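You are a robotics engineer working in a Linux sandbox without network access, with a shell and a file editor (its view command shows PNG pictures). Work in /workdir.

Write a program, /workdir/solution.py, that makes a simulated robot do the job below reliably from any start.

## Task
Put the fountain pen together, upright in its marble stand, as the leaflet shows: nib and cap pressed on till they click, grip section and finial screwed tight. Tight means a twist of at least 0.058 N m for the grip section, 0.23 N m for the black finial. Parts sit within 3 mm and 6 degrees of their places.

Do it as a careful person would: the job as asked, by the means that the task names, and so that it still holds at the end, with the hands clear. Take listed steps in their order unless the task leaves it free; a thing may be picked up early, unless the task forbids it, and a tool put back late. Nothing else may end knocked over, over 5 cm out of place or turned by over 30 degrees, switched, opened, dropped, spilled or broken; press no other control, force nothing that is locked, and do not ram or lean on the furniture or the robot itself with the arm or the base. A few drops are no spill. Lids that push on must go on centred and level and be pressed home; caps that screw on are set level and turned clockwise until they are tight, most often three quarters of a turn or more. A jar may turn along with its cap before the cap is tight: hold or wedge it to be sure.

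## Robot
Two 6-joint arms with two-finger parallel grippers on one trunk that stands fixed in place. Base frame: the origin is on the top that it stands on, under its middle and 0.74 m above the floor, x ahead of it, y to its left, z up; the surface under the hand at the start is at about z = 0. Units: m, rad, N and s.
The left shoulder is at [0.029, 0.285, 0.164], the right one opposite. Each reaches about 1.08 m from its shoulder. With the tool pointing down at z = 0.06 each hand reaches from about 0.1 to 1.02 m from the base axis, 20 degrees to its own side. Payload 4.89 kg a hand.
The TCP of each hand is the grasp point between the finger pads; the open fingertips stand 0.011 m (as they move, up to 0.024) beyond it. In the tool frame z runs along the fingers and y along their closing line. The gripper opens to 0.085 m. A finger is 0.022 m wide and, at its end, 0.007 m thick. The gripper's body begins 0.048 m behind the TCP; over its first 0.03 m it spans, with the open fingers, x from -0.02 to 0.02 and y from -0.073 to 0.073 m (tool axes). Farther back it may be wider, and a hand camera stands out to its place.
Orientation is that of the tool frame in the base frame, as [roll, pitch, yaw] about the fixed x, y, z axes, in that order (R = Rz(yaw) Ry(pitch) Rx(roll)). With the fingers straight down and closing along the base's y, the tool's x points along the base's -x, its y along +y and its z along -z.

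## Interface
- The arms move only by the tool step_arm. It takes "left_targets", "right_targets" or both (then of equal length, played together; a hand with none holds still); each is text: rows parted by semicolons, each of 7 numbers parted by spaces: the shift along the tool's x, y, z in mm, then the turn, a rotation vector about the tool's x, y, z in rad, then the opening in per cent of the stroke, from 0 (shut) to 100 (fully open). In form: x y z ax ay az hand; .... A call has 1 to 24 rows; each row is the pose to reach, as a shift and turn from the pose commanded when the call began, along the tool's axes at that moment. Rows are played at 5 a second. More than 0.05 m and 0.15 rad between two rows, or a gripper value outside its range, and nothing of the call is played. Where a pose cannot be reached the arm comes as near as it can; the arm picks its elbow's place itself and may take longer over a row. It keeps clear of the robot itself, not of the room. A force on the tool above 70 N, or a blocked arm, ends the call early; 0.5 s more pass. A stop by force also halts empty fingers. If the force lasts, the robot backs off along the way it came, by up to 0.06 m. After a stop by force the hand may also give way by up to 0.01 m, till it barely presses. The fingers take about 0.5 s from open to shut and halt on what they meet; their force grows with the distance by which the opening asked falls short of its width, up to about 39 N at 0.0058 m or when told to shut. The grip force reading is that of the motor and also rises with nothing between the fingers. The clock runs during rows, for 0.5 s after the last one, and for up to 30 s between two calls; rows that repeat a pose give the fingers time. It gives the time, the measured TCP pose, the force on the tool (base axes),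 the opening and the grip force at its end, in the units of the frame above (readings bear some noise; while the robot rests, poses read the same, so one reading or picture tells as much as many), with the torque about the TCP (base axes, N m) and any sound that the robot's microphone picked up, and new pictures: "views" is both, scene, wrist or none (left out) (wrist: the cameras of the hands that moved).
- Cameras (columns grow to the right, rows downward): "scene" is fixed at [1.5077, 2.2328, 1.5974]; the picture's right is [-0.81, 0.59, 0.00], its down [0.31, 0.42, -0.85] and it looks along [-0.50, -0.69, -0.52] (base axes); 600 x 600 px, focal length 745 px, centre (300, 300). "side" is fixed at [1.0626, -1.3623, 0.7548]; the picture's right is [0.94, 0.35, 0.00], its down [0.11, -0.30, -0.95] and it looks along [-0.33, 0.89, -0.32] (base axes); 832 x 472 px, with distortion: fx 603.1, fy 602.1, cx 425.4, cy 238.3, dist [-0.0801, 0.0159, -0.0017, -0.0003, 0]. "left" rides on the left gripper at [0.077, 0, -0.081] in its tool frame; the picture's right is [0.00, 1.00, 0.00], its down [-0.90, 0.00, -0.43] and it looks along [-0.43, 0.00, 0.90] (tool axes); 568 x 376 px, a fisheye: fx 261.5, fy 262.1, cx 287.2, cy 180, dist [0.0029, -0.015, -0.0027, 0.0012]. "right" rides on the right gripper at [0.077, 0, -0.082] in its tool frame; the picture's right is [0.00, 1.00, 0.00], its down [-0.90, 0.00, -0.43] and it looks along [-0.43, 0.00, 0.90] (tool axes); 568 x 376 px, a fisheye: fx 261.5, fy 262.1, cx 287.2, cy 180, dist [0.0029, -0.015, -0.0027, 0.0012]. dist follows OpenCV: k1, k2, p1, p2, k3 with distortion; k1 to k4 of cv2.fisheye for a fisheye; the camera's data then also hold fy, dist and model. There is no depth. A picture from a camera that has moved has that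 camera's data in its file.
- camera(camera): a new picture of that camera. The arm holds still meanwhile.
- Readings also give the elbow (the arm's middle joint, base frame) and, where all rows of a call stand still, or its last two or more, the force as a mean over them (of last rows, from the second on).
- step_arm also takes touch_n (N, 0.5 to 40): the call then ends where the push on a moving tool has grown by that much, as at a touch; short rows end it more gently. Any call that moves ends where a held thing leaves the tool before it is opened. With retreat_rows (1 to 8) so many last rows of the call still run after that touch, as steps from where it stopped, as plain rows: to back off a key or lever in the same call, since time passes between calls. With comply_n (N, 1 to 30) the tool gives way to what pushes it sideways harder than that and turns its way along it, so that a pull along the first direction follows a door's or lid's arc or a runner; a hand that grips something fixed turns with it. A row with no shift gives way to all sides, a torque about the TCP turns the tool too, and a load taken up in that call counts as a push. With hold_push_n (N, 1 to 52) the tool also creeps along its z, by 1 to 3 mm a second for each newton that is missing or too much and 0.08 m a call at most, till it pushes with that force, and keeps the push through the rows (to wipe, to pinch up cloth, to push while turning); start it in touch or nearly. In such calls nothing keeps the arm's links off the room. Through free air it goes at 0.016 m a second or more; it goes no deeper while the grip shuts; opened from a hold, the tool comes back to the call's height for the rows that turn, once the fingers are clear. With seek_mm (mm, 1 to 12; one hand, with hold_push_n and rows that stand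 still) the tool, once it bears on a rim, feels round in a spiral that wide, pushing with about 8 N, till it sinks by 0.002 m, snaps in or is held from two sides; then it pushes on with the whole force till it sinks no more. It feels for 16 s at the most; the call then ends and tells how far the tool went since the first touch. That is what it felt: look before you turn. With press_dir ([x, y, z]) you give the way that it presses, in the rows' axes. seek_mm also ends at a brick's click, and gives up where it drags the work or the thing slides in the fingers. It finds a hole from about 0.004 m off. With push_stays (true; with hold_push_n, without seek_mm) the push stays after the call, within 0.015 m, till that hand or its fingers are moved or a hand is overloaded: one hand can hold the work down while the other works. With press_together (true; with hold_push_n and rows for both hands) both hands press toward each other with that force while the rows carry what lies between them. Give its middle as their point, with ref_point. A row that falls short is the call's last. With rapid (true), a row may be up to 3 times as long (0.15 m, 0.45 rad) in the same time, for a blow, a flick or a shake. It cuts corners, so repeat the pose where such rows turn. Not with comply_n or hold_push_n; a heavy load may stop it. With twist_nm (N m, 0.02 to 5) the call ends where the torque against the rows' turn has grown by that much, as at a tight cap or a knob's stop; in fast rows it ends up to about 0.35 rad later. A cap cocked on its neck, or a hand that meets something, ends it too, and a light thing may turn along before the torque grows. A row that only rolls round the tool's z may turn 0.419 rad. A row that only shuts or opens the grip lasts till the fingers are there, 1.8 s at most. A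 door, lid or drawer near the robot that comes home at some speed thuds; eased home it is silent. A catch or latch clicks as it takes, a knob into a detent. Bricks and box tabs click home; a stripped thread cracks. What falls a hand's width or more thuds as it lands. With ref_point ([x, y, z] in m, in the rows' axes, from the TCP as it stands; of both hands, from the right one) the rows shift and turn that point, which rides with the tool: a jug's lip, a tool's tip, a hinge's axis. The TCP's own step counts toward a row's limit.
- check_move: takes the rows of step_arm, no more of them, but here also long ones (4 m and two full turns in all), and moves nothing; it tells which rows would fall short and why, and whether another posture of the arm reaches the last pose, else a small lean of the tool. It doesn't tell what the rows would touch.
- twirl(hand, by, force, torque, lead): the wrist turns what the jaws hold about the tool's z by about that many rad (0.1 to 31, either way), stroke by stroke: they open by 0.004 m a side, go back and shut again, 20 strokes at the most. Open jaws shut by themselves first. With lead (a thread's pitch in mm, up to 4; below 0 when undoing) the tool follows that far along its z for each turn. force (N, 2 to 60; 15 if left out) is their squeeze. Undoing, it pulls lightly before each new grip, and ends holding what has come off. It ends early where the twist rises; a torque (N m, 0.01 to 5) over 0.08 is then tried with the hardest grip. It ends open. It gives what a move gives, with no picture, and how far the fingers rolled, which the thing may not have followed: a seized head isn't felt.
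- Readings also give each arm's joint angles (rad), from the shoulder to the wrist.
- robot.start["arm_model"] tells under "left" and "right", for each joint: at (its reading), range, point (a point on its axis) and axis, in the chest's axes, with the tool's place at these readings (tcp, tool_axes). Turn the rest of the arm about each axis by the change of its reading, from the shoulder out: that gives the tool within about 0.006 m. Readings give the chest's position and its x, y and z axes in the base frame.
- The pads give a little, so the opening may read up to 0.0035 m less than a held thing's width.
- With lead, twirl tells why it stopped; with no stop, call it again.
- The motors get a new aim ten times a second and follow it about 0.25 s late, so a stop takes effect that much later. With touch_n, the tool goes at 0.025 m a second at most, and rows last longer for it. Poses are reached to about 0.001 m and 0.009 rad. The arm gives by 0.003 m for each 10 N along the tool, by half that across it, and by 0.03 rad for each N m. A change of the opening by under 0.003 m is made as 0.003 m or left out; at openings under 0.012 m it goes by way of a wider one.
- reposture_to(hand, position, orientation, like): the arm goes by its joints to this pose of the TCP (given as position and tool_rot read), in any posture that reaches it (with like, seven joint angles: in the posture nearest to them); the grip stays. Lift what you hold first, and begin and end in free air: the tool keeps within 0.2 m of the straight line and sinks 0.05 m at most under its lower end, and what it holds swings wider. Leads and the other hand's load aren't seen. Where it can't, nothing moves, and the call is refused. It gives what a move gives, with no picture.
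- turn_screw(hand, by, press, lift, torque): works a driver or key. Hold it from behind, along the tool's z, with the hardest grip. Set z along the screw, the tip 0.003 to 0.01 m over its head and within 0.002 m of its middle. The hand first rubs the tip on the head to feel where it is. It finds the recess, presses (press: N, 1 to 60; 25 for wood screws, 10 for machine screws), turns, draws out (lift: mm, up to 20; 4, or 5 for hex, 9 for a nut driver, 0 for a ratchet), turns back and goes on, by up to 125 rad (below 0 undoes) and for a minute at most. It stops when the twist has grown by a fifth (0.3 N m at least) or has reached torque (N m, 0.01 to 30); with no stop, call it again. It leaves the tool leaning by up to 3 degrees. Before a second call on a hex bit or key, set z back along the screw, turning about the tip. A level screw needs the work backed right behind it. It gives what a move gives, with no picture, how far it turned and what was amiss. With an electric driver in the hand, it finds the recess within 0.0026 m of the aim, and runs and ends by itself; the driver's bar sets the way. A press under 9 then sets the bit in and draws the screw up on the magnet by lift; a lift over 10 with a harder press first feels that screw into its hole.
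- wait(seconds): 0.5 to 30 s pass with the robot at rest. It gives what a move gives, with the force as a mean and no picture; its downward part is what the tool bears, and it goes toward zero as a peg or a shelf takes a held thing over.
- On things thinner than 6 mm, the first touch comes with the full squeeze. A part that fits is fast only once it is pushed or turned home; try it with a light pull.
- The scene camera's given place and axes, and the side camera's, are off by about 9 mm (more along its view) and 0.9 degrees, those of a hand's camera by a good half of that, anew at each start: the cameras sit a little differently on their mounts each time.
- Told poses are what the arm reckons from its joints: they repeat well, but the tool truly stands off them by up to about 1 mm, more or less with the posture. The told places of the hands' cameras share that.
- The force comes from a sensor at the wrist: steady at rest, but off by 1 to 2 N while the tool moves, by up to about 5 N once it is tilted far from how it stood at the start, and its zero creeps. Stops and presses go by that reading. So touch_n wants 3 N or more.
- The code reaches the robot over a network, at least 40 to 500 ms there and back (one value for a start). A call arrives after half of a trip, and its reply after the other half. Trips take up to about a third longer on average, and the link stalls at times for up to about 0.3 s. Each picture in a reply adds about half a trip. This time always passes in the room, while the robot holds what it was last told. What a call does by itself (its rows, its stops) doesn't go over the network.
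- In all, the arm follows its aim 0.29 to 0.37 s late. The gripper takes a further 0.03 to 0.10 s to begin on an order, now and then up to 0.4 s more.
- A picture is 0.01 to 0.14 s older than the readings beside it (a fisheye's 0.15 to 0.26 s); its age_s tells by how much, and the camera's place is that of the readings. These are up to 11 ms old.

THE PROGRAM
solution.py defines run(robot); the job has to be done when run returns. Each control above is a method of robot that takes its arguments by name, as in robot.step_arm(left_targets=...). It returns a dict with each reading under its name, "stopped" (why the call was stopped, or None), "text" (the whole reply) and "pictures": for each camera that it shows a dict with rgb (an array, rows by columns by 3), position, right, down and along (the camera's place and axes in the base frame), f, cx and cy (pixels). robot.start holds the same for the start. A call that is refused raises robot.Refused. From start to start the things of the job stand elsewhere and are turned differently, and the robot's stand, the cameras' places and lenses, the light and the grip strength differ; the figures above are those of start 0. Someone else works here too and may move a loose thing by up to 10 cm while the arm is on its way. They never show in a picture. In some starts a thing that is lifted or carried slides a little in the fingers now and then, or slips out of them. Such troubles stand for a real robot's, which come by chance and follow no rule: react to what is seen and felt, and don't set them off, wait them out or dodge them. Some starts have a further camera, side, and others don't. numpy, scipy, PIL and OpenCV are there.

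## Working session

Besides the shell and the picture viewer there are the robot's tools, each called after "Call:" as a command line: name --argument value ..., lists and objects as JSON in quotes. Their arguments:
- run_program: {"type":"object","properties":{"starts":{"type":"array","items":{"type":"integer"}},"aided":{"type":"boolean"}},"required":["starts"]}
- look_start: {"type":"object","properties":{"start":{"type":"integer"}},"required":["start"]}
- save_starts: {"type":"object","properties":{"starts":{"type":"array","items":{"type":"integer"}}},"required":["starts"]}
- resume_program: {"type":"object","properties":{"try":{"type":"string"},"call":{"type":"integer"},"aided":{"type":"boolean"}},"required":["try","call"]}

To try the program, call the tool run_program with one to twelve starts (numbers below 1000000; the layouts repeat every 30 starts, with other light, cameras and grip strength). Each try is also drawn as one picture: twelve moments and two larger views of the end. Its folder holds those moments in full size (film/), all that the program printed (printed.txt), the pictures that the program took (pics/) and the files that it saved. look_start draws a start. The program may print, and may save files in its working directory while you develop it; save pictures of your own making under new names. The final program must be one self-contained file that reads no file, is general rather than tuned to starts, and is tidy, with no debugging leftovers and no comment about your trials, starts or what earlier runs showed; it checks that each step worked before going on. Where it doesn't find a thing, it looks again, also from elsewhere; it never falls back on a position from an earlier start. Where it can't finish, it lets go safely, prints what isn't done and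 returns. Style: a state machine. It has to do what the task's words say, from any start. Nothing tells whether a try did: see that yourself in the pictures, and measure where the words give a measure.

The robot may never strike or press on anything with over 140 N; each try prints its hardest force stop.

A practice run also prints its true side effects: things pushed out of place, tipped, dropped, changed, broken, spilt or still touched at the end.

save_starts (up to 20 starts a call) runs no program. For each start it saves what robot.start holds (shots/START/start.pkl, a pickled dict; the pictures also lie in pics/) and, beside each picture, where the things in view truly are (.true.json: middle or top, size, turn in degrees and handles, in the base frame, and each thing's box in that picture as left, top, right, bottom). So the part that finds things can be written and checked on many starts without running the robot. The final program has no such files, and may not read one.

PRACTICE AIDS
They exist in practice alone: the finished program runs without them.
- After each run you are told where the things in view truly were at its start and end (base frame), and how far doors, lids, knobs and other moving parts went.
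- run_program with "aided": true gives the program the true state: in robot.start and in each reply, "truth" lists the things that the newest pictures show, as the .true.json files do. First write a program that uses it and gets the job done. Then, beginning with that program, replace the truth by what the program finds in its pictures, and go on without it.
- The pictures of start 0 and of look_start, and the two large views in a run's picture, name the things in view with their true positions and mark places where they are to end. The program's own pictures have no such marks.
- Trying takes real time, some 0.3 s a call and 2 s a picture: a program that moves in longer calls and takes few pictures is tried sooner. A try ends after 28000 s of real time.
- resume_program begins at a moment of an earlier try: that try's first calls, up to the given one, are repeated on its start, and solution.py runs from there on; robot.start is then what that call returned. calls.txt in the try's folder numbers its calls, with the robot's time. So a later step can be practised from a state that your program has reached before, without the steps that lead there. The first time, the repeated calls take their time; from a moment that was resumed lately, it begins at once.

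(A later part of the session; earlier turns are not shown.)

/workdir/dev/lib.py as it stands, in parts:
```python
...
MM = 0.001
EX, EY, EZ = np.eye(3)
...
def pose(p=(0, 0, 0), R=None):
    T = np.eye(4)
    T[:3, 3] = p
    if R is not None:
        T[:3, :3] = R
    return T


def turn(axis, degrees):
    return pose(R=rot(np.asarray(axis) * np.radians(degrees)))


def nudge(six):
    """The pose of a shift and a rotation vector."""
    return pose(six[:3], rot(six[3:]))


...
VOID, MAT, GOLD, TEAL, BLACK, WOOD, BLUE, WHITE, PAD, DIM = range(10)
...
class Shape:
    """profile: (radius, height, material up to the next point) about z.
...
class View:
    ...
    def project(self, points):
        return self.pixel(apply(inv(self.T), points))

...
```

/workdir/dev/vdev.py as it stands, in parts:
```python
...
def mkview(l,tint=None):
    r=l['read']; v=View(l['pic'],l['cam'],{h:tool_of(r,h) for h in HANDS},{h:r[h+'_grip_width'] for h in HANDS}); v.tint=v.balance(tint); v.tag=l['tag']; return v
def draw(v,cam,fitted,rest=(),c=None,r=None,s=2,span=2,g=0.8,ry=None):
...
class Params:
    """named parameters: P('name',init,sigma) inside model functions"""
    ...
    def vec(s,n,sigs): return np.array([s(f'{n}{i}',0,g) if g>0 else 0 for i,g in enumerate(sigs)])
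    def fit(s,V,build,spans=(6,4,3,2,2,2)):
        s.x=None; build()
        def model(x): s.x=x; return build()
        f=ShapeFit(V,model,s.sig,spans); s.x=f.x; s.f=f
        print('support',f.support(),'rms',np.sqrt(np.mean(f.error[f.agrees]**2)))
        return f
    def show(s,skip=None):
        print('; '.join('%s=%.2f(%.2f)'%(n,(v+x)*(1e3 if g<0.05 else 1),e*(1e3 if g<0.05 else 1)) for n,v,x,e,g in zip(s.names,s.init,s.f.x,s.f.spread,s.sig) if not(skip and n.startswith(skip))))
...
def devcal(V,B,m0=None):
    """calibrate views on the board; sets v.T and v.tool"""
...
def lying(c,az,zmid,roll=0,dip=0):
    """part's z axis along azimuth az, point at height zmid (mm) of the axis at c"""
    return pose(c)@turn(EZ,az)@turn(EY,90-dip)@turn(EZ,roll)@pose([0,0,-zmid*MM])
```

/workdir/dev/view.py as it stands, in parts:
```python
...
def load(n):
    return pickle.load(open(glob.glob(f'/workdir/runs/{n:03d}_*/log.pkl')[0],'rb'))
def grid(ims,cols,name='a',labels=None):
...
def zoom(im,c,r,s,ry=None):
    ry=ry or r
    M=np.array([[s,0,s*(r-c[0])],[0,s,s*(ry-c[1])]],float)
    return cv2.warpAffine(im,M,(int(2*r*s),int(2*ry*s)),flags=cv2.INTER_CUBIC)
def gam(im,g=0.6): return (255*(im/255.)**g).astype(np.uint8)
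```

```bash
cd /workdir && cat dev/base.py dev/vdev.py dev/view.py dev/build.py dev/c6.py dev/c4.py dev/c5.py; cat solution.py
```

```text
import numpy as np, pickle, time
from scipy.spatial.transform import Rotation as Rot
np.set_printoptions(precision=4, suppress=True, linewidth=160)
DOWN = np.diag([-1.0, 1.0, -1.0])
def rv(v): return Rot.from_rotvec(np.asarray(v, float)).as_matrix()
def Rz(a): return rv([0, 0, a])
def Ry(a): return rv([0, a, 0])
def Rx(a): return rv([a, 0, 0])
def logR(R): return Rot.from_matrix(R).as_rotvec()
rad = np.radians
class Dev:
    def __init__(s, robot):
        s.robot = robot; s.r = dict(robot.start); s.open = {h: round(robot.start[h+'_grip_width']/0.085*100) if robot.start[h+'_grip_width']<0.084 else 100 for h in ('left','right')}; s.log = []
    def pose(s, h):
        return np.array(s.r[h + '_position']), Rot.from_euler('xyz', s.r[h + '_tool_rot']).as_matrix()
    def call(s, name, show=False, **kw):
        r = getattr(s.robot, name)(**kw)
        s.r.update({k: v for k, v in r.items()})
        if show: print('>>', name, {k: v for k, v in kw.items() if 'targets' not in k}, '\n', r['text'])
        elif r.get('stopped'): print('STOPPED', r['stopped'])
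        return r
    def rows(s, h, path, **kw):
        p0, R0 = s.pose(h)
        txt = ';'.join('%.2f %.2f %.2f %.4f %.4f %.4f %.1f' % (*(R0.T @ (p - p0) * 1e3), *logR(R0.T @ R), o) for p, R, o in path)
        s.open[h] = path[-1][2]
        return s.call('step_arm', **{h + '_targets': txt}, **kw)
    def goto(s, h, p, R=None, o=None, v=0.04, w=0.13, hold=0, **kw):
        p = np.array(p, float)
        p0, R0 = s.pose(h)
        R = R0 if R is None else R
        o = s.open[h] if o is None else o
        a = logR(R0.T @ R)
        n = max(1, int(np.ceil(max(np.linalg.norm(p - p0) / v, np.linalg.norm(a) / w))))
        path = [(p0 + (p - p0) * t, R0 @ rv(a * t), o) for t in np.arange(1, n + 1) / n] + [(p, R, o)] * hold
        for i in range(0, len(path), 24):
            r = s.rows(h, path[i:i + 24], **kw)
            if r.get('stopped'): break
        return r
    def pic(s, cam, tag=''):
        r = s.call('camera', camera=cam)
        s.log.append(dict(tag=tag, cam=cam, pic=r['pictures'][cam], read={k: v for k, v in s.r.items() if k not in ('pictures', 'text')}))
        return r['pictures'][cam]
    def save(s, name='log.pkl'):
        pickle.dump(s.log, open(name, 'wb'))
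    def brief(s, h, tag=''):
        r = s.r
        print(tag, 't=%.1f' % r['clock'], h, r[h+'_position'], r[h+'_tool_rot'], 'F', r[h+'_contact_force'], 'T', r[h+'_wrist_torque'], 'w', r[h+'_grip_width'], r[h+'_gripper_force'], 'q', r[h+'_joint angles'], r.get('stopped') or '', r.get('sound') or '')
def tool(az, tilt, spin=0.0):
    """tool z leaning by tilt from straight down toward azimuth az; spin 0: camera on the low side (behind)"""
    return Rz(rad(az)) @ Ry(-rad(tilt)) @ DOWN @ Rz(rad(spin))
def proj(pic, P):
    d = np.asarray(P) - pic['position']; x = d @ pic['right']; y = d @ pic['down']; z = d @ pic['along']
    r = np.hypot(x, y); th = np.arctan2(r, z); k = pic['dist']; td = th * (1 + k[0] * th**2 + k[1] * th**4 + k[2] * th**6 + k[3] * th**8)
    return np.stack([pic['cx'] + pic['f'] * td * x / r, pic['cy'] + pic['fy'] * td * y / r], -1)
import build; build.write_lib()
from lib import *
from view import *
np.set_printoptions(precision=4, suppress=True, linewidth=170)
def tool_of(r,h): return pose(r[h+'_position'],Rotation.from_euler('xyz',r[h+'_tool_rot']).as_matrix())
def mkview(l,tint=None):
    r=l['read']; v=View(l['pic'],l['cam'],{h:tool_of(r,h) for h in HANDS},{h:r[h+'_grip_width'] for h in HANDS}); v.tint=v.balance(tint); v.tag=l['tag']; return v
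def draw(v,cam,fitted,rest=(),c=None,r=None,s=2,span=2,g=0.8,ry=None):
    kept,v.T=v.T,cam
    o,loc,pix,n,i,ou=expected_edges(v,list(fitted)+list(rest),len(fitted))
    if c is None: c=v.size/2; r=c[0]; ry=c[1]
    elif len(c)==3: c=v.project(np.array(c))
    ry=ry or r
    im=gam(zoom(v.rgb.astype(np.uint8),c,r,s,ry),g)
    if len(o):
        f,cl=seek_edges(v,pix,n,i,ou,span)
        for p,q,k in zip(pix,pix+f[:,None]*n,cl):
            P=(p-c+[r,ry])*s; Q=(q-c+[r,ry])*s
            cv2.circle(im,tuple((P*16).astype(int)),10,(255,0,0) if k>0 else (255,0,255),-1,cv2.LINE_AA,4)
            if k>0: cv2.line(im,tuple((P*16).astype(int)),tuple((Q*16).astype(int)),(0,255,0),1,cv2.LINE_AA,4)
    v.T=kept
    return im
class ShapeFit(Fit):
    """Fit whose shapes may depend on x."""
    def match(self, span):
        super().match(span)
        self.par=[]
        for (cam,fitted,_),(owner,local,_,_) in zip(self.model(self.x),self.edges):
            d={}
            for b in np.unique(owner):
                sh=fitted[b][0]; P=local[owner==b]; n=len(P)
                best=np.full(n,np.inf); seg=np.zeros(n,int); fr=np.zeros(n); box=np.full(n,-1); rel=np.zeros((n,3))
                q=np.c_[np.hypot(P[:,0],P[:,1]),P[:,2]]
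                for j in range(len(sh.rz)-1):
                    a,e=sh.rz[j],sh.rz[j+1]-sh.rz[j]; t=np.clip((q-a)@e/(e@e),0,1); dd=np.linalg.norm(q-a-t[:,None]*e,axis=1)
                    m=dd<best; best[m]=dd[m]; seg[m]=j; fr[m]=t[m]
                for j in range(len(sh.low)):
                    t=(P-sh.low[j])/(sh.high[j]-sh.low[j]); m=(best>1e-7)&(box<0)&((t>-1e-6)&(t<1+1e-6)).all(1)&((np.abs(np.abs(t-.5)-.5)<1e-6).sum(1)>=2)
                    box[m]=j; rel[m]=t[m]
                d[b]=(seg,fr,np.arctan2(P[:,1],P[:,0]),box,rel)
            self.par.append(d)
    def residuals(self,x):
        out=[]
        for view,(cam,fitted,_),(owner,local,target,normal),d in zip(self.views,self.model(x),self.edges,self.par):
            W=np.zeros_like(local)
            for b,(seg,fr,phi,box,rel) in d.items():
                sh,T=fitted[b]; P=np.zeros((len(seg),3))
                if len(sh.rz):
                    rz=sh.rz[seg]*(1-fr[:,None])+sh.rz[seg+1]*fr[:,None]; P=np.c_[rz[:,0]*np.cos(phi),rz[:,0]*np.sin(phi),rz[:,1]]
                m=box>=0
                if m.any(): P[m]=sh.low[box[m]]+rel[m]*(sh.high-sh.low)[box[m]]
                W[owner==b]=apply(inv(cam)@T,P)
            out.append(((view.pixel(W)-target)*normal).sum(1))
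        return np.concatenate(out)
class Params:
    """named parameters: P('name',init,sigma) inside model functions"""
    def __init__(s): s.names=[]; s.init=[]; s.sig=[]; s.x=None; s.idx={}
    def __call__(s,n,v,sig=1.0):
        if n not in s.idx: s.idx[n]=len(s.names); s.names.append(n); s.init.append(v); s.sig.append(sig)
        return v+(s.x[s.idx[n]] if s.x is not None else 0)
    def vec(s,n,sigs): return np.array([s(f'{n}{i}',0,g) if g>0 else 0 for i,g in enumerate(sigs)])
    def fit(s,V,build,spans=(6,4,3,2,2,2)):
        s.x=None; build()
        def model(x): s.x=x; return build()
        f=ShapeFit(V,model,s.sig,spans); s.x=f.x; s.f=f
        print('support',f.support(),'rms',np.sqrt(np.mean(f.error[f.agrees]**2)))
        return f
    def show(s,skip=None):
        print('; '.join('%s=%.2f(%.2f)'%(n,(v+x)*(1e3 if g<0.05 else 1),e*(1e3 if g<0.05 else 1)) for n,v,x,e,g in zip(s.names,s.init,s.f.x,s.f.spread,s.sig) if not(skip and n.startswith(skip))))
def dimhand(w):
    t=finger_tip(w)*1e3; w=w*500
    return Shape(boxes=[(-9,9,s*(w+6),s*(w+17),t-42,t-2,DIM) for s in(-1,1)]+[(-22,22,s*(w-1),s*75,-90,t-39,DIM) for s in(-1,1)]+[(-40,40,-40,40,-100,-50,DIM)])
NOM=pose([0.077,0,-0.081],axes([-0.4307,0,0.9025],[0,1,0]))
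def devpads(w,px=10.3):
    tip=finger_tip(w)*1e3; hw=w*500; pl=37.5
    return Shape(boxes=[(-px,px,s*hw,s*(hw+1.3),tip-pl,tip,PAD) for s in(-1,1)]+[(-px-.01,px+.01,s*(hw+1.3),s*(hw+7.5),tip-pl,tip+.01,DIM) for s in(-1,1)])
def devboard(B): return [(s,B@pose([x*MM,y*MM,0])) for s,(x,y) in PEGS]+[(SOCKET,B),(MARBLE,B)]
def devcal(V,B,m0=None):
    """calibrate views on the board; sets v.T and v.tool"""
    P=Params(); H=[dimhand(v.widths[v.hand]) for v in V]; PD=[devpads(v.widths[v.hand]) for v in V]; b=devboard(B)
    def build():
        out=[]
        for k,v in enumerate(V):
            t=pose(v.tools[v.hand][:3,3],(v.told@inv(NOM))[:3,:3])
            t=pose(P.vec('off'+v.hand,[.002]*3))@t@nudge(P.vec(f'_v{k}_',[.0004]*3+[.001]*3))
            cam=t@NOM@nudge(P.vec('m'+v.hand,[.005]*3+[.01]*3)+(0 if m0 is None else np.array(m0[v.hand])*1e-3))
            out.append((cam,b+[(PD[k],t)],[(SHEET,B),(H[k],t)]))
        return out
    P.x=None; build()
    def model(x): P.x=x; return build()
    P.f=f=Fit(V,model,P.sig,(12,10,8,6,4,3,2,2)); P.x=f.x
    print(f.support()); P.show('_')
    for v,(cam,fi,re) in zip(V,build()): v.T=cam; v.tool=fi[-1][1]; v.scene=fi+re
    return P
def lying(c,az,zmid,roll=0,dip=0):
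    """part's z axis along azimuth az, point at height zmid (mm) of the axis at c"""
    return pose(c)@turn(EZ,az)@turn(EY,90-dip)@turn(EZ,roll)@pose([0,0,-zmid*MM])
import pickle,numpy as np,cv2,glob
from PIL import Image
def load(n):
    return pickle.load(open(glob.glob(f'/workdir/runs/{n:03d}_*/log.pkl')[0],'rb'))
def grid(ims,cols,name='a',labels=None):
    h=max(i.shape[0] for i in ims); w=max(i.shape[1] for i in ims)
    rows=(len(ims)+cols-1)//cols
    W=np.zeros((rows*h,cols*w,3),np.uint8)
    for k,i in enumerate(ims):
        if i.ndim==2: i=np.dstack([i]*3)
        i=np.ascontiguousarray(i).astype(np.uint8).copy()
        if labels: cv2.putText(i,str(labels[k]),(3,14),cv2.FONT_HERSHEY_SIMPLEX,0.45,(255,255,0),1,cv2.LINE_AA)
        W[k//cols*h:k//cols*h+i.shape[0],k%cols*w:k%cols*w+i.shape[1]]=i
    Image.fromarray(W).save(f'/workdir/tmp/{name}.png')
def zoom(im,c,r,s,ry=None):
    ry=ry or r
    M=np.array([[s,0,s*(r-c[0])],[0,s,s*(ry-c[1])]],float)
    return cv2.warpAffine(im,M,(int(2*r*s),int(2*ry*s)),flags=cv2.INTER_CUBIC)
def gam(im,g=0.6): return (255*(im/255.)**g).astype(np.uint8)
import glob
def source(upto='s99'):
    return ''.join(open(f).read() for f in sorted(glob.glob('/workdir/src/s*.py')) if f.split('/')[-1][:3] <= upto)
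def write_lib():
    open('/workdir/dev/lib.py','w').write(source())
if __name__=='__main__':
    write_lib()
from vdev import *
V=pickle.load(open('/workdir/tmp/V5.pkl','rb'))
def go(V,shape,T0,c,r,ry,s):
    P=Params()
    def build():
        T=pose(P.vec('p',[.002,.002,.001]))@T0@nudge(P.vec('r',[0,0,0,.03,.03,.3]))
        sh=shape(P)
        return [(v.T,[(sh,T)],v.scene) for v in V]
    P.fit(V,build,(6,4,3,2,2,2)); P.show(); M=build(); print(M[0][1][0][1])
    return [draw(v,*m,c=c,r=r,ry=ry,s=s) for v,m in zip(V,M)]
def cap(P):
    r0,r1,h,rs,H=P('r0',9.7),P('r1',9.7),P('h',66),P('rs',3),P('H',76)
    return Shape([(0,0,TEAL),(r0,0,TEAL),(r1,h-.7,TEAL),(r1-.7,h,TEAL),(rs,h,GOLD),(rs,H-.7,GOLD),(rs-.7,H,GOLD),(0,H,GOLD)])
def nib(P):
    rs,z1,rc,z2=P('rs',2.7),P('z1',9),P('rc',5),P('z2',19)
    return Shape([(0,0,BLACK),(rs-.6,0,BLACK),(rs,1,BLACK),(rs,z1,BLACK),(rc,z1,BLACK),(rc,z2,BLACK),(3.3,z2,DIM),(3.3,30,DIM),(0.3,39,DIM),(0,39,DIM)])
def fin(P):
    r=P('r',9);h=P('h',10);H=P('H',18)
    return Shape([(r,0,BLACK),(r,h,BLACK),(P('r1',8),h+.4*(H-h),BLACK),(P('r2',5.6),h+.78*(H-h),BLACK),(P('r3',2.5),H-.3,BLACK),(0,H,BLACK)])
ims=go([v for v in V if v.tag in('cap','nib')],cap,lying([0.525,0.235,0.019],232,38),[0.525,0.235,0.019],130,70,2)[3:4]
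ims+=go([v for v in V if v.tag=='nib'],nib,lying([0.428,0.156,0.014],127,19.5),[0.428,0.156,0.014],65,35,4)
ims+=go(V[3:],fin,pose([0.622,0.122,0.009]),[0.622,0.122,0.018],65,35,4)[3:]
grid(ims,3)
from vdev import *
st=pickle.load(open('/workdir/shots/0/start.pkl','rb'))
A={h:Arm(st,h) for h in HANDS}
L=[l for l in load(5) if l['tag']=='g']
ims=[]
for k in (0,2,3):
    l=L[k]; v=mkview(l); v.T=v.told@nudge(np.array([-1.3,3.1,-3.3,-7,2.7,1.6])*1e-3)
    T=v.tools['right']; q=A['right'].joints(T); T2,ch=A['right'].forward(q)
    print(q,l['read']['right_joint angles'],np.abs(T-T2).max())
    balls=np.vstack([placed(T,hand_balls(v.widths['right'])),link_balls(ch)[-12:]])
    c=np.array([290,240]); r=95; s=3
    im=gam(zoom(l['pic']['rgb'],c,r,s),0.5)
    for b in balls:
        u=(v.project(b[:3])-c+r)*s; rr=b[3]/np.linalg.norm(b[:3]-v.T[:3,3])*262*s
        cv2.circle(im,tuple(u.astype(int)),max(int(rr),1),(255,0,0),1,cv2.LINE_AA)
    ims.append(np.rot90(im,2))
grid(ims,3)
# counter position from the scene pictures
ims=[]
for s in (0,12):
  st=pickle.load(open(f'/workdir/shots/{s}/start.pkl','rb')); p=st['pictures']['scene']
  for z in (0.16,0.0):
    X,Y=np.meshgrid(np.arange(-0.2,1.0,0.003),np.arange(-0.7,1.0,0.003),indexing='ij')
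    d=np.dstack([X,Y,X*0+z])-p['position']; u=(p['cx']+p['f']*(d@p['right'])/(d@p['along'])).astype(np.float32); w=(p['cy']+p['f']*(d@p['down'])/(d@p['along'])).astype(np.float32)
    im=cv2.remap(p['rgb'],u,w,cv2.INTER_CUBIC)
    for y in np.arange(-0.6,1,0.2): cv2.line(im,(int((y+.7)/.003),0),(int((y+.7)/.003),400),(255,0,0),1); cv2.putText(im,'%.1f'%y,(int((y+.7)/.003),395),0,0.4,(255,255,0))
    for x in (0.5,0.7): cv2.line(im,(0,int((x+.2)/.003)),(600,int((x+.2)/.003)),(255,0,0),1)
    ims.append(im)
grid(ims[:3],3,'b')
from vdev import *
V=[mkview(l) for l in load(5) if l['tag'] in ('nib','cap','fin')]
devcal(V,pose([0.505,0,0.009]),{'left':[-1.3,3.1,-3.3,-7,2.7,1.6]})
pickle.dump(V,open('/workdir/tmp/V5.pkl','wb'))
L=load(6)
V=[mkview(l) for l in L if l['cam']=='left']
devcal(V,pose([0.455,-0.1,0.009]))
pickle.dump([v for v in V if v.tag=='clip'],open('/workdir/tmp/V6.pkl','wb'))
import sys; sys.path.insert(0,'/workdir/dev')
from kin import *
def run(robot):
    d = Dev(robot)
    S = np.array([0.455, -0.1, 0.0])
    park = dict(left=[0.5, 0.35, 0.33], right=[0.45, -0.5, 0.33])
    def close(h, c, az, tilt, dist, up, tag, zmin=0.06):
        R = tool(az, tilt)
        cam = np.array(c) - dist * tool(az, tilt + 25.5 - up)[:, 2]
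        p = cam - R @ [0.077, 0, -0.081]
        p[2] = max(p[2], zmin)
        d.goto(h, [p[0], p[1], 0.17], R); d.goto(h, p, R, hold=2, touch_n=8); d.brief(h, tag)
        d.pic(h, tag)
        d.goto(h, [p[0], p[1], 0.17], R)
    d.goto('right', park['right'], DOWN)
    for h, s in (('left', 1), ('right', -1)):
        for (x, y, z, az, tilt, o) in ((0.1, 0.12, 0.2, 0, 0, 100), (0.05, 0.12, 0.12, -90, 0, 60), (0.03, 0.14, 0.12, -150, 0, 30), (0.04, 0.1, 0.12, 90, 0, 10), (0.1, 0.16, 0.1, 0, 0, 0),
                                    (0.05, 0.1, 0.12, -90, 30, 20), (0.05, 0.0, 0.14, -90, -20, 40), (0.08, 0.0, 0.2, 0, 0, 80)):
            if az == 90: d.goto(h, S + [x, s * y, 0.15], DOWN)
            d.goto(h, S + [x, s * y, z], tool(az * s, tilt), o=o, hold=3); d.brief(h)
            d.pic(h, 'cal')
        if h == 'left':
            d.goto(h, [0.55, 0.1, 0.17], DOWN, o=100)
            for az in (27, -63, -153):
                close(h, [0.601, 0.1, 0.018], az, 35, 0.065, 15, 'clip')
            close(h, [0.601, 0.1, 0.018], -63, 5, 0.1, 20, 'clip', 0.05)
            close(h, [0.601, 0.1, 0.018], 27, 5, 0.1, 20, 'clip', 0.05)
            close(h, [0.601, 0.1, 0.018], 100, 35, 0.065, 15, 'clip')
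        else:
            d.goto(h, [0.6, -0.26, 0.17], DOWN, o=100)
            for az in (16, -74, -30):
                close(h, [0.635, -0.265, 0.016], az, 25, 0.075, 15, 'grip', 0.07)
            close(h, [0.545, -0.22, 0.088], 0, 35, 0.055, 15, 'barrel', 0.125)
            close(h, [0.545, -0.3, 0.08], 0, 35, 0.055, 15, 'cart', 0.12)
            close(h, [0.455, -0.1, 0.061], 90, 30, 0.06, 15, 'socket', 0.1)
            close(h, [0.445, -0.22, 0.024], 90, 30, 0.06, 15, 'band', 0.09)
        d.goto(h, [0.5, -0.1 + s * 0.2, 0.25], DOWN)
        d.goto(h, park[h], DOWN, o=100)
    d.save()
```

```bash
cd /workdir && head -40 truth.txt; ls runs/006_start20 runs/006_start20/pics | head -80; ls shots/0 shots/0/pics; cat shots/0/pics/*scene*.true.json | head -150
```

```text
--- 0 ['scene', 'right', 'left', 'side'] [0.5334, 0.1745, 0.3074] [0.6387, -0.3226, 0.316] [-0.0001, 0.0001, 0.164]
   black finial           [0.622, 0.122, 0.018] [0.018, 0.018, 0.018] -46.0 0 [0.009, 0.027] {}
   fountain pen board     [0.515, 0.0, 0.03] [0.76, 0.36, 0.059] 90.0 0 [0.0, 0.059] {}
   fountain pen leaflet   [0.239, 0.0, 0.133] [0.42, 0.193, 0.265] 90.0 0 [0.0, 0.265] {}
   gold band              [0.495, -0.12, 0.024] [0.02, 0.02, 0.006] 90.0 0 [0.021, 0.027] {}
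   gold nib               [0.428, 0.156, 0.014] [0.01, 0.01, 0.039] 37.0 90 [0.008, 0.02] {}
   grip section           [0.581, 0.011, 0.016] [0.016, 0.016, 0.028] 90.0 91 [0.007, 0.026] {}
   ink cartridge          [0.595, -0.2, 0.05] [0.007, 0.007, 0.073] 90.0 0 [0.013, 0.086] {}
   marble pen stand       [0.505, 0.0, 0.035] [0.1, 0.08, 0.052] 90.0 0 [0.009, 0.061] {}
   pen barrel             [0.595, -0.12, 0.053] [0.016, 0.016, 0.079] 90.0 0 [0.013, 0.092] {}
   pocket clip            [0.532, -0.096, 0.018] [0.02, 0.023, 0.045] 49.0 91 [0.003, 0.033] {}
   teal pen cap           [0.525, 0.235, 0.019] [0.02, 0.02, 0.076] 142.0 90 [0.006, 0.032] {}
--- 1 ['scene', 'right', 'left', 'side'] [0.553, 0.1002, 0.2928] [0.5449, -0.2837, 0.261] [-0.0, 0.0001, 0.1643]
   black finial           [0.604, 0.177, 0.018] [0.018, 0.018, 0.018] 54.0 0 [0.009, 0.027] {}
   fountain pen board     [0.515, -0.05, 0.03] [0.76, 0.36, 0.059] 90.0 0 [0.0, 0.059] {}
   fountain pen leaflet   [0.239, -0.05, 0.133] [0.42, 0.193, 0.265] 90.0 0 [0.0, 0.265] {}
   gold band              [0.495, -0.17, 0.024] [0.02, 0.02, 0.006] 90.0 0 [0.021, 0.027] {}
   gold nib               [0.578, -0.104, 0.014] [0.01, 0.01, 0.039] -60.0 90 [0.008, 0.02] {}
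   grip section           [0.635, -0.06, 0.016] [0.016, 0.016, 0.028] 74.0 91 [0.007, 0.026] {}
   ink cartridge          [0.595, -0.25, 0.05] [0.007, 0.007, 0.073] 90.0 0 [0.013, 0.086] {}
   marble pen stand       [0.505, -0.05, 0.035] [0.1, 0.08, 0.052] 90.0 0 [0.009, 0.061] {}
   pen barrel             [0.595, -0.17, 0.053] [0.016, 0.016, 0.079] 90.0 0 [0.013, 0.092] {}
   pocket clip            [0.424, -0.186, 0.018] [0.02, 0.023, 0.045] 99.0 91 [0.003, 0.033] {}
   teal pen cap           [0.428, -0.007, 0.019] [0.02, 0.02, 0.076] 127.0 90 [0.005, 0.033] {}
--- 2 ['scene', 'right', 'left', 'side'] [0.5815, 0.2624, 0.3225] [0.6189, -0.3453, 0.2697] [-0.0, 0.0, 0.1639]
   black finial           [0.453, 0.105, 0.018] [0.018, 0.018, 0.018] -90.0 0 [0.009, 0.027] {}
   fountain pen board     [0.465, 0.0, 0.03] [0.76, 0.36, 0.059] 90.0 0 [0.0, 0.059] {}
   gold band              [0.445, -0.12, 0.024] [0.02, 0.02, 0.006] 90.0 0 [0.021, 0.027] {}
   gold nib               [0.356, 0.203, 0.014] [0.01, 0.01, 0.039] -41.0 90 [0.008, 0.02] {}
   grip section           [0.532, 0.005, 0.016] [0.016, 0.016, 0.028] -11.0 91 [0.007, 0.026] {}
   ink cartridge          [0.545, -0.2, 0.05] [0.007, 0.007, 0.073] 90.0 0 [0.013, 0.086] {}
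   marble pen stand       [0.455, 0.0, 0.035] [0.1, 0.08, 0.052] 90.0 0 [0.009, 0.061] {}
   pen barrel             [0.545, -0.12, 0.053] [0.016, 0.016, 0.079] 90.0 0 [0.013, 0.092] {}
   pocket clip            [0.579, 0.088, 0.018] [0.02, 0.023, 0.045] 168.0 91 [0.003, 0.033] {}
   teal pen cap           [0.598, 0.164, 0.019] [0.02, 0.02, 0.076] 45.0 90 [0.006, 0.032] {}
--- 3 ['scene', 'right', 'left', 'side'] [0.5443, 0.1364, 0.2698] [0.5768, -0.2438, 0.3433] [-0.0, -0.0001, 0.1639]
   black finial           [0.617, 0.124, 0.018] [0.018, 0.018, 0.018] 87.0 0 [0.009, 0.027] {}
   fountain pen board     [0.465, -0.05, 0.03] [0.76, 0.36, 0.059] 90.0 0 [0.0, 0.059] {}
   fountain pen leaflet   [0.189, -0.05, 0.133] [0.42, 0.193, 0.265] 90.0 0 [0.0, 0.265] {}
   gold band              [0.445, -0.17, 0.024] [0.02, 0.02, 0.006] 90.0 0 [0.021, 0.027] {}
runs/006_start20:
calls.txt
film
film.png
log.pkl
pics
printed.txt
solution.py

runs/006_start20/pics:
000_left.json
000_left.png
000_right.json
000_right.png
000_scene.json
000_scene.png
000_side.json
000_side.png
003_left.json
003_left.png
006_left.json
006_left.png
008_left.json
008_left.png
012_left.json
012_left.png
015_left.json
015_left.png
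017_left.json
017_left.png
020_left.json
020_left.png
022_left.json
022_left.png
028_left.json
028_left.png
034_left.json
034_left.png
040_left.json
040_left.png
046_left.json
046_left.png
052_left.json
052_left.png
058_left.json
058_left.png
064_right.json
064_right.png
067_right.json
067_right.png
069_right.json
069_right.png
073_right.json
073_right.png
076_right.json
076_right.png
078_right.json
078_right.png
081_right.json
081_right.png
083_right.json
083_right.png
088_right.json
088_right.png
093_right.json
093_right.png
098_right.json
098_right.png
103_right.json
103_right.png
107_right.json
107_right.png
112_right.json
112_right.png
117_right.json
117_right.png
shots/0:
pics
start.pkl

shots/0/pics:
000_left.json
000_left.png
000_left.true.json
000_right.json
000_right.png
000_right.true.json
000_scene.json
000_scene.png
000_scene.true.json
000_side.json
000_side.png
000_side.true.json
{"time_s": 0.0, "things": [{"name": "pen barrel", "centre": [0.595, -0.12, 0.053], "size": [0.016, 0.016, 0.079], "yaw": 90.0, "tilt": 0, "foot_top_z": [0.013, 0.092], "box": [134, 306, 140, 321]}, {"name": "ink cartridge", "centre": [0.595, -0.2, 0.05], "size": [0.007, 0.007, 0.073], "yaw": 90.0, "tilt": 0, "foot_top_z": [0.013, 0.086]}, {"name": "gold band", "centre": [0.495, -0.12, 0.024], "size": [0.02, 0.02, 0.006], "yaw": 90.0, "tilt": 0, "foot_top_z": [0.021, 0.027]}, {"name": "pocket clip", "centre": [0.532, -0.096, 0.018], "size": [0.02, 0.023, 0.045], "yaw": 49.0, "tilt": 91, "foot_top_z": [0.003, 0.033], "box": [149, 318, 162, 323]}, {"name": "grip section", "centre": [0.581, 0.011, 0.016], "size": [0.016, 0.016, 0.028], "yaw": 90.0, "tilt": 91, "foot_top_z": [0.007, 0.026], "box": [152, 335, 161, 340]}, {"name": "gold nib", "centre": [0.428, 0.156, 0.014], "size": [0.01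, 0.01, 0.039], "yaw": 37.0, "tilt": 90, "foot_top_z": [0.008, 0.02]}, {"name": "teal pen cap", "centre": [0.525, 0.235, 0.019], "size": [0.02, 0.02, 0.076], "yaw": 142.0, "tilt": 90, "foot_top_z": [0.006, 0.032], "box": [194, 353, 202, 368]}, {"name": "black finial", "centre": [0.622, 0.122, 0.018], "size": [0.018, 0.018, 0.018], "yaw": -46.0, "tilt": 0, "foot_top_z": [0.009, 0.027]}, {"name": "marble pen stand", "centre": [0.505, 0.0, 0.035], "size": [0.1, 0.08, 0.052], "yaw": 90.0, "tilt": 0, "foot_top_z": [0.009, 0.061], "box": [158, 318, 188, 340]}, {"name": "fountain pen board", "centre": [0.515, 0.0, 0.03], "size": [0.76, 0.36, 0.059], "yaw": 90.0, "tilt": 0, "foot_top_z": [0.0, 0.059], "box": [88, 280, 264, 401]}, {"name": "fountain pen leaflet", "centre": [0.239, 0.0, 0.133], "size": [0.42, 0.193, 0.265], "yaw": 90.0, "tilt": 0, "foot_top_z": [0.0, 0.265], "box": [187, 242, 281, 343]}]}
```

View /workdir/start0/pics/000_side.png

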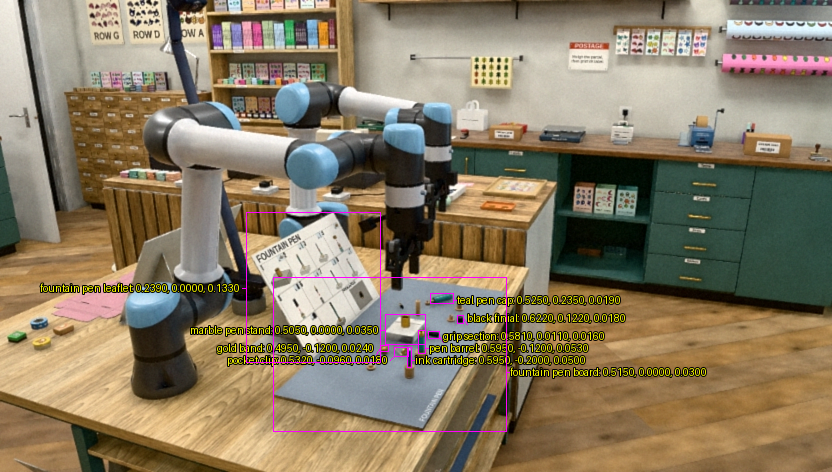

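```bash
cd /workdir/dev && cat > c7.py <<'EOF'
from vdev import *
L=load(6)
V=[mkview(l) for l in L if l['cam']=='right']
print([v.tag for v in V])
devcal(V,pose([0.455,-0.1,0.009]))
V=[v for v in V if v.tag!='cal']
pickle.dump(V,open('/workdir/tmp/V6r.pkl','wb'))
C={'grip':[0.635,-0.265,0.016],'barrel':[0.545,-0.22,0.08],'cart':[0.545,-0.3,0.075],'socket':[0.455,-0.1,0.055],'band':[0.445,-0.22,0.024]}
ims=[gam(zoom(v.rgb.astype(np.uint8),v.project(np.array(C[v.tag])),55,3),0.7) for v in V]
V2=pickle.load(open('/workdir/tmp/V6.pkl','rb'))
grid(ims,4,'a',[v.tag for v in V])
ims=[gam(zoom(v.rgb.astype(np.uint8),v.project(np.array([0.601,0.1,0.018])),75,3,55),0.7) for v in V2]
grid(ims,3,'b')
EOF
python c7.py
```

```text
['cal', 'cal', 'cal', 'cal', 'cal', 'cal', 'cal', 'cal', 'grip', 'grip', 'grip', 'barrel', 'cart', 'socket', 'band']
(np.float64(0.6288823396055316), 2774)
offright0=0.36(0.15); offright1=-1.69(0.15); offright2=-1.09(0.20); mright0=5.39(0.10); mright1=0.10(0.20); mright2=-5.17(0.11); mright3=6.47(1.11); mright4=-9.51(0.78); mright5=0.45(0.53)
```

View /workdir/tmp/a.png

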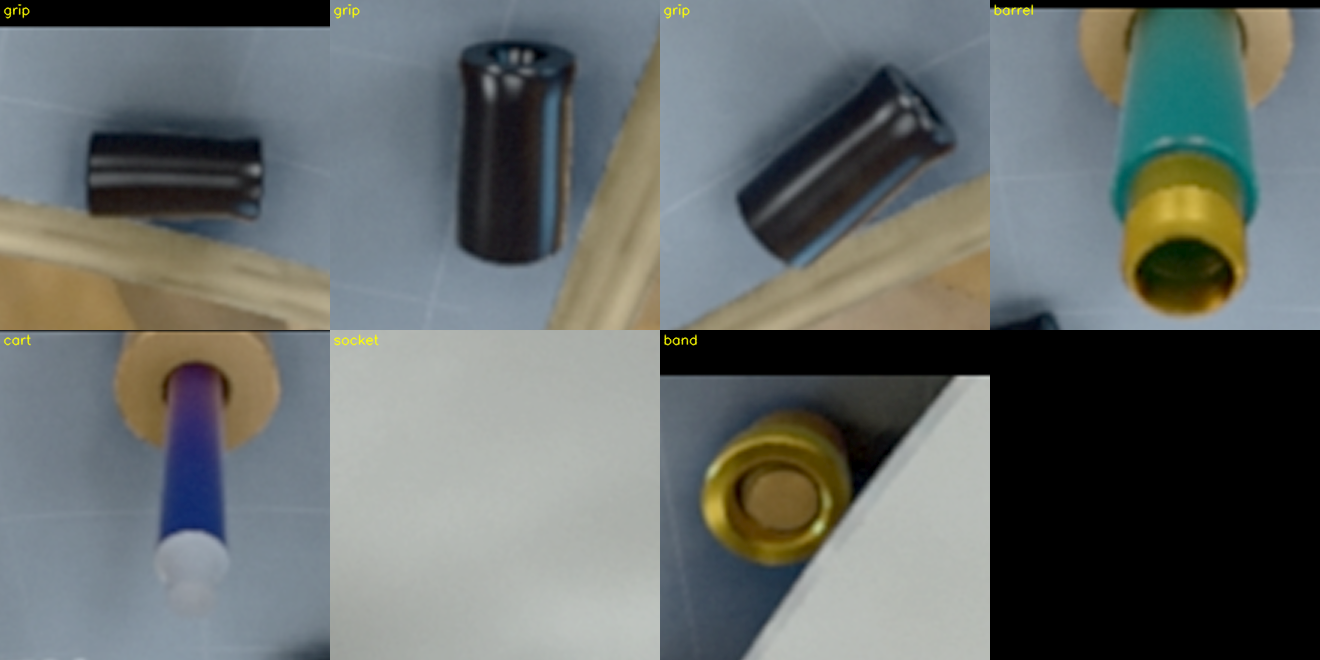

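View /workdir/tmp/b.png

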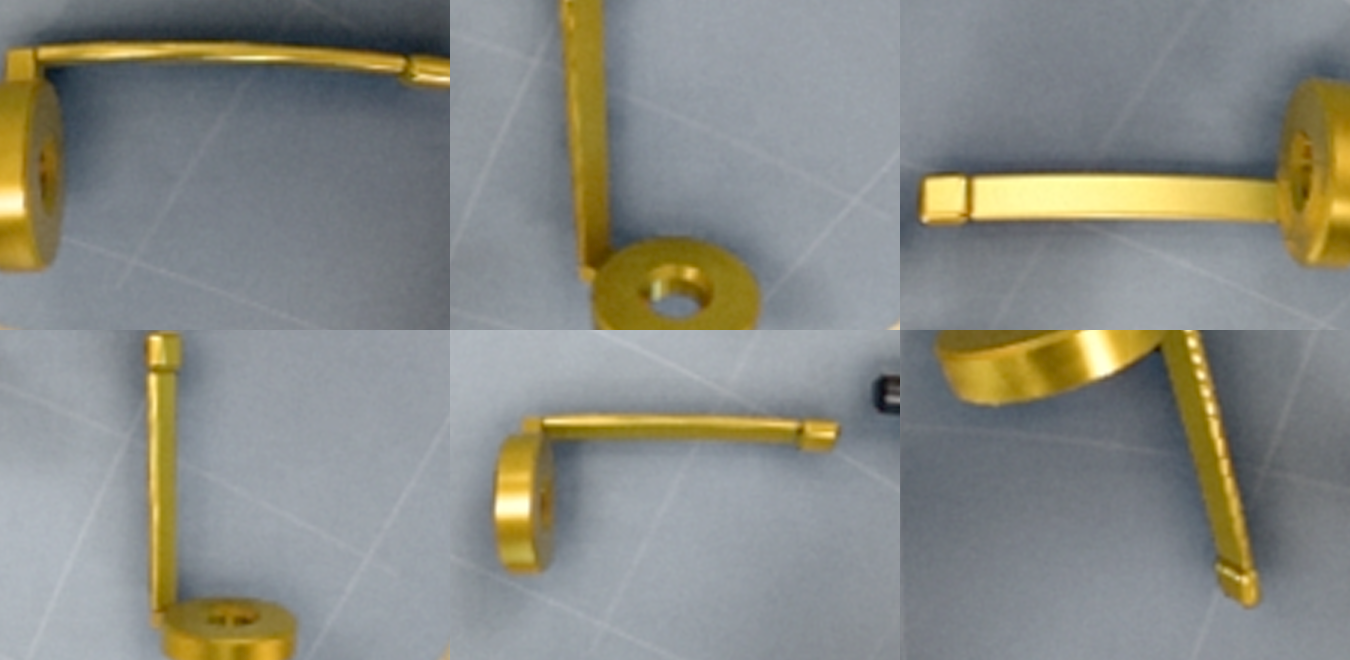

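```bash
cd /workdir/dev && cat > c8.py <<'EOF'
from vdev import *
def go(V,shape,T0,c,r,ry,s,ps=[.002,.002,.001],rs=[.03,.03,.3],spans=(6,4,3,2,2,2),extra=()):
    P=Params()
    def build():
        T=pose(P.vec('p',ps))@T0@nudge(P.vec('r',[0,0,0]+rs))
        sh=shape(P)
        return [(v.T,[(sh,T)],v.scene+list(extra)) for v in V]
    P.fit(V,build,spans); P.show(); M=build(); print(M[0][1][0][1])
    return [draw(v,*m,c=c,r=r,ry=ry,s=s) for v,m in zip(V,M)]
if __name__=='__main__':
    V=pickle.load(open('/workdir/tmp/V6.pkl','rb'))
    # clip frame: z=0 at ring's lower face, blade at +x going to -z
    def clip(P):
        r,t,rh=P('r',9.8),P('t',5),P('rh',3.6)
        x0,x1,w=P('x0',11.3),P('x1',12.8),P('w',2.5)
        z1,z2=P('z1',-35),P('z2',-40)
        k0,k1,kw=P('k0',10.5),P('k1',13),P('kw',2.7)
        return Shape([(rh,0,GOLD),(r,0,GOLD),(r,t,GOLD),(rh,t,GOLD),(rh,0,GOLD)],
          [(9,P('bx',13),-w,w,P('b0',1),P('b1',4),GOLD),(x0,x1,-w,w,z1,1,GOLD),(k0,k1,-kw,kw,z2,z1,GOLD)])
    best=None
    for az in (117,297):
      for roll in (60,-60):
        T0=pose([0.601,0.1,0.018])@turn(EZ,az)@turn(EY,90)@turn(EZ,roll)@pose([-1.5*MM,0,17.5*MM])
        print(az,roll)
        ims=go(V,clip,T0,[0.601,0.1,0.018],110,75,2,ps=[.003,.003,.002],rs=[.05,.05,.4],spans=(12,10,8,6,4,3,2,2,2))
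        grid(ims,3,f'clip{az}_{roll}')
EOF
python c8.py
```

```text
117 60
support (np.float64(0.5049261083743842), 410) rms 0.33003604726811353
p0=-0.33(0.24); p1=0.68(0.34); p2=-2.82(0.32); r3=0.01(0.01); r4=-0.02(0.00); r5=0.05(0.03); r=7.95(0.37); t=4.18(0.57); rh=3.60(1.00); x0=10.13(0.19); x1=12.09(0.19); w=2.29(0.08); z1=-35.08(0.84); z2=-39.40(0.39); k0=10.37(0.34); k1=12.00(0.26); kw=2.35(0.23); bx=12.11(0.19); b0=1.28(0.68); b1=4.24(0.39)
[[-0.7997 -0.411  -0.4376  0.5939]
 [-0.3876 -0.2032  0.8992  0.1169]
 [-0.4585  0.8887  0.0032  0.0159]
 [ 0.      0.      0.      1.    ]]
117 -60
support (np.float64(0.14568880079286423), 147) rms 0.41740118794531456
p0=-0.69(0.55); p1=-1.36(0.26); p2=-3.83(0.33); r3=-0.08(0.01); r4=0.09(0.02); r5=-0.48(0.05); r=8.16(0.58); t=2.82(0.34); rh=4.15(0.54); x0=11.30(1.00); x1=12.67(0.61); w=2.45(0.96); z1=-33.03(0.36); z2=-40.57(0.38); k0=8.67(0.61); k1=14.01(0.54); kw=3.86(0.38); bx=13.00(1.00); b0=1.00(1.00); b1=4.00(1.00)
[[ 0.9186  0.0023 -0.3952  0.5912]
 [ 0.3929 -0.113   0.9126  0.1136]
 [-0.0426 -0.9936 -0.1047  0.0149]
 [ 0.      0.      0.      1.    ]]
297 60
support (np.float64(0.38753959873284055), 367) rms 0.3920258221451865
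p0=1.53(0.05); p1=0.79(0.06); p2=-0.35(0.09); r3=0.03(0.01); r4=-0.00(0.01); r5=-0.06(0.19); r=9.52(0.05); t=4.55(0.11); rh=3.88(0.13); x0=11.30(1.00); x1=12.80(1.00); w=2.62(0.81); z1=-35.00(1.00); z2=-40.00(1.00); k0=10.50(1.00); k1=13.00(1.00); kw=2.70(1.00); bx=10.11(0.40); b0=1.00(1.00); b1=3.17(0.93)
[[ 0.7445  0.5053  0.4364  0.6093]
 [ 0.3748  0.2246 -0.8995  0.0846]
 [-0.5526  0.8332 -0.0221  0.0184]
 [ 0.      0.      0.      1.    ]]
297 -60
support (np.float64(0.9263736263736264), 843) rms 0.35813389487520886
p0=-0.77(0.05); p1=-0.39(0.06); p2=-0.39(0.08); r3=-0.00(0.00); r4=0.02(0.00); r5=0.15(0.01); r=9.52(0.05); t=4.58(0.10); rh=3.92(0.12); x0=11.86(0.16); x1=12.90(0.13); w=2.41(0.08); z1=-34.81(0.27); z2=-39.88(0.13); k0=10.94(0.20); k1=12.99(0.19); kw=2.45(0.13); bx=12.74(0.22); b0=1.16(0.55); b1=3.71(0.17)
[[-0.7051  0.5584  0.4371  0.6093]
 [-0.3327  0.2839 -0.8993  0.0846]
 [-0.6262 -0.7795 -0.0144  0.0184]
 [ 0.      0.      0.      1.    ]]
```

View /workdir/tmp/clip297_-60.png

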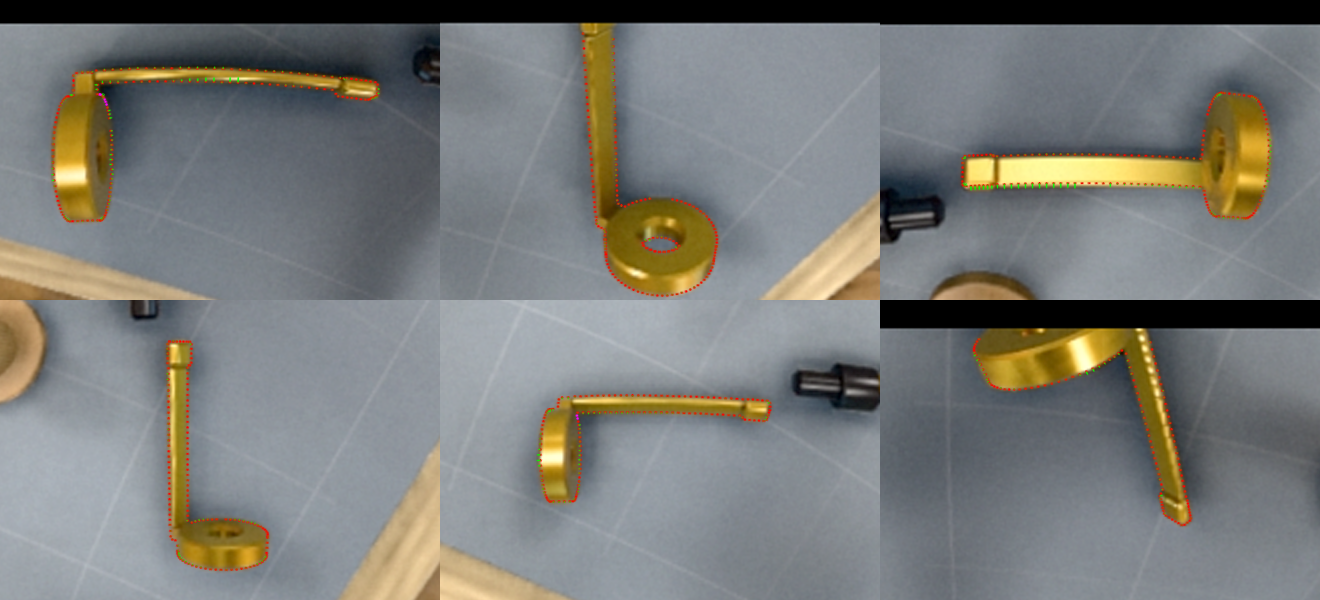

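```bash
cd /workdir/dev && cat > c9.py <<'EOF'
from c8 import *
V=pickle.load(open('/workdir/tmp/V6r.pkl','rb'))
def grip(P):
    r0,r1,r2,z1,z2,H,rh=P('r0',7.8),P('r1',7.0),P('r2',7.6),P('z1',22,2),P('z2',26.5),P('H',28),P('rh',3.2)
    return Shape([(0,0,BLACK),(r0,0,BLACK),(P('ra',7.7),8,BLACK),(P('rb',7.3),15,BLACK),(r1,z1,BLACK),(r2,z2,BLACK),(r2-.4,H,BLACK),(0,H,BLACK)])
G=[v for v in V if v.tag=='grip']
for az in (106,286):
    ims=go(G,grip,lying([0.635,-0.265,0.0165],az,14),[0.635,-0.265,0.016],50,50,4,rs=[.03,.03,0])
    grid(ims,3,f'g{az}')
def barrel(P):
    r,h,rt,H=P('r',7.8),P('h',65,2),P('rt',6.2),P('H',79,.3)
    return Shape([(0,0,TEAL),(P('r0',7.5),0,TEAL),(r,h-1,TEAL),(r-.7,h,TEAL),(rt,h,GOLD),(rt,H-.7,GOLD),(rt-.7,H,GOLD),(0,H,GOLD)])
ims=go([v for v in V if v.tag=='barrel'],barrel,pose([0.545,-0.22,0.013]),[0.545,-0.22,0.075],50,60,4,ps=[.001,.001,.0003],rs=[.01,.01,0])
def cart(P):
    r,h,rt,H=P('r',3.5),P('h',66,2),P('rt',2.2),P('H',73,.3)
    h2=P('h2',68,2)
    return Shape([(0,0,BLUE),(r,0,BLUE),(r,h,WHITE),(r,h2,WHITE),(rt,h2+.1,WHITE),(rt,H,WHITE),(0,H,WHITE)])
ims+=go([v for v in V if v.tag=='cart'],cart,pose([0.545,-0.3,0.013]),[0.545,-0.3,0.07],50,60,4,ps=[.001,.001,.0003],rs=[.01,.01,0])
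def band(P):
    r,ri,H=P('r',9.7),P('ri',6.6),P('H',6,.3)
    return Shape([(ri,0,GOLD),(r,0,GOLD),(r,H,GOLD),(ri,H,GOLD),(ri,0,GOLD)])
ims+=go([v for v in V if v.tag=='band'],band,pose([0.445,-0.22,0.021]),[0.445,-0.22,0.024],50,60,4,ps=[.001,.001,.0003],rs=[.01,.01,0])
grid(ims,3,'a')
EOF
python c9.py
```

```text
support (np.float64(0.9333333333333333), 252) rms 0.31081237097076064
p0=1.18(0.12); p1=1.99(0.15); p2=-1.11(0.31); r3=48.98(6.02); r4=13.78(18.37); r0=7.38(0.14); r1=6.48(0.13); r2=7.33(0.12); z1=22.09(1.00); z2=26.68(0.55); H=27.92(0.19); rh=3.20(1.00); ra=7.36(0.13); rb=6.93(0.13)
[[ 0.0035 -0.9736 -0.2282  0.64  ]
 [-0.0133 -0.2282  0.9735 -0.2765]
 [-0.9999 -0.0003 -0.0138  0.0154]
 [ 0.      0.      0.      1.    ]]
support (np.float64(0.9049295774647887), 257) rms 0.34781825647782144
p0=2.52(0.12); p1=2.10(0.13); p2=-1.05(0.39); r3=47.04(6.60); r4=3.95(18.12); r0=7.24(0.14); r1=7.37(0.14); r2=7.49(0.15); z1=22.00(1.24); z2=27.21(0.38); H=27.80(0.19); rh=3.20(1.00); ra=6.60(0.13); rb=7.07(0.13)
[[-0.001   0.9732  0.2301  0.6337]
 [ 0.0038  0.2301 -0.9732 -0.2494]
 [-1.     -0.0001 -0.0039  0.0154]
 [ 0.      0.      0.      1.    ]]
support (np.float64(0.21818181818181817), 24) rms 0.43182409442465636
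p0=0.05(0.83); p1=1.09(0.62); p2=0.01(0.30); r3=-5.51(7.99); r4=0.63(9.18); r=8.37(0.41); h=65.31(1.70); rt=6.60(0.39); H=79.01(0.30); r0=7.77(0.83)
[[ 1.     -0.      0.0006  0.545 ]
 [-0.      1.      0.0055 -0.2189]
 [-0.0006 -0.0055  1.      0.013 ]
 [ 0.      0.      0.      1.    ]]
support (np.float64(0.3835616438356164), 28) rms 0.49506673083947716
p0=0.02(0.99); p1=2.08(0.42); p2=-0.00(0.30); r3=-10.91(7.23); r4=-0.14(9.96); r=2.89(0.13); h=66.00(2.00); rt=2.78(0.27); H=73.00(0.30); h2=68.00(2.00)
[[ 1.      0.     -0.0001  0.545 ]
 [ 0.      0.9999  0.0109 -0.2979]
 [ 0.0001 -0.0109  0.9999  0.013 ]
 [ 0.      0.      0.      1.    ]]
support (np.float64(0.019417475728155338), 2) rms 0.153055042950904
p0=-0.00(0.74); p1=0.03(0.73); p2=0.00(0.30); r3=0.04(10.00); r4=0.02(10.00); r=9.96(0.54); ri=6.67(0.97); H=6.01(0.30)
[[ 1.     0.     0.     0.445]
 [ 0.     1.    -0.    -0.22 ]
 [-0.     0.     1.     0.021]
 [ 0.     0.     0.     1.   ]]
```

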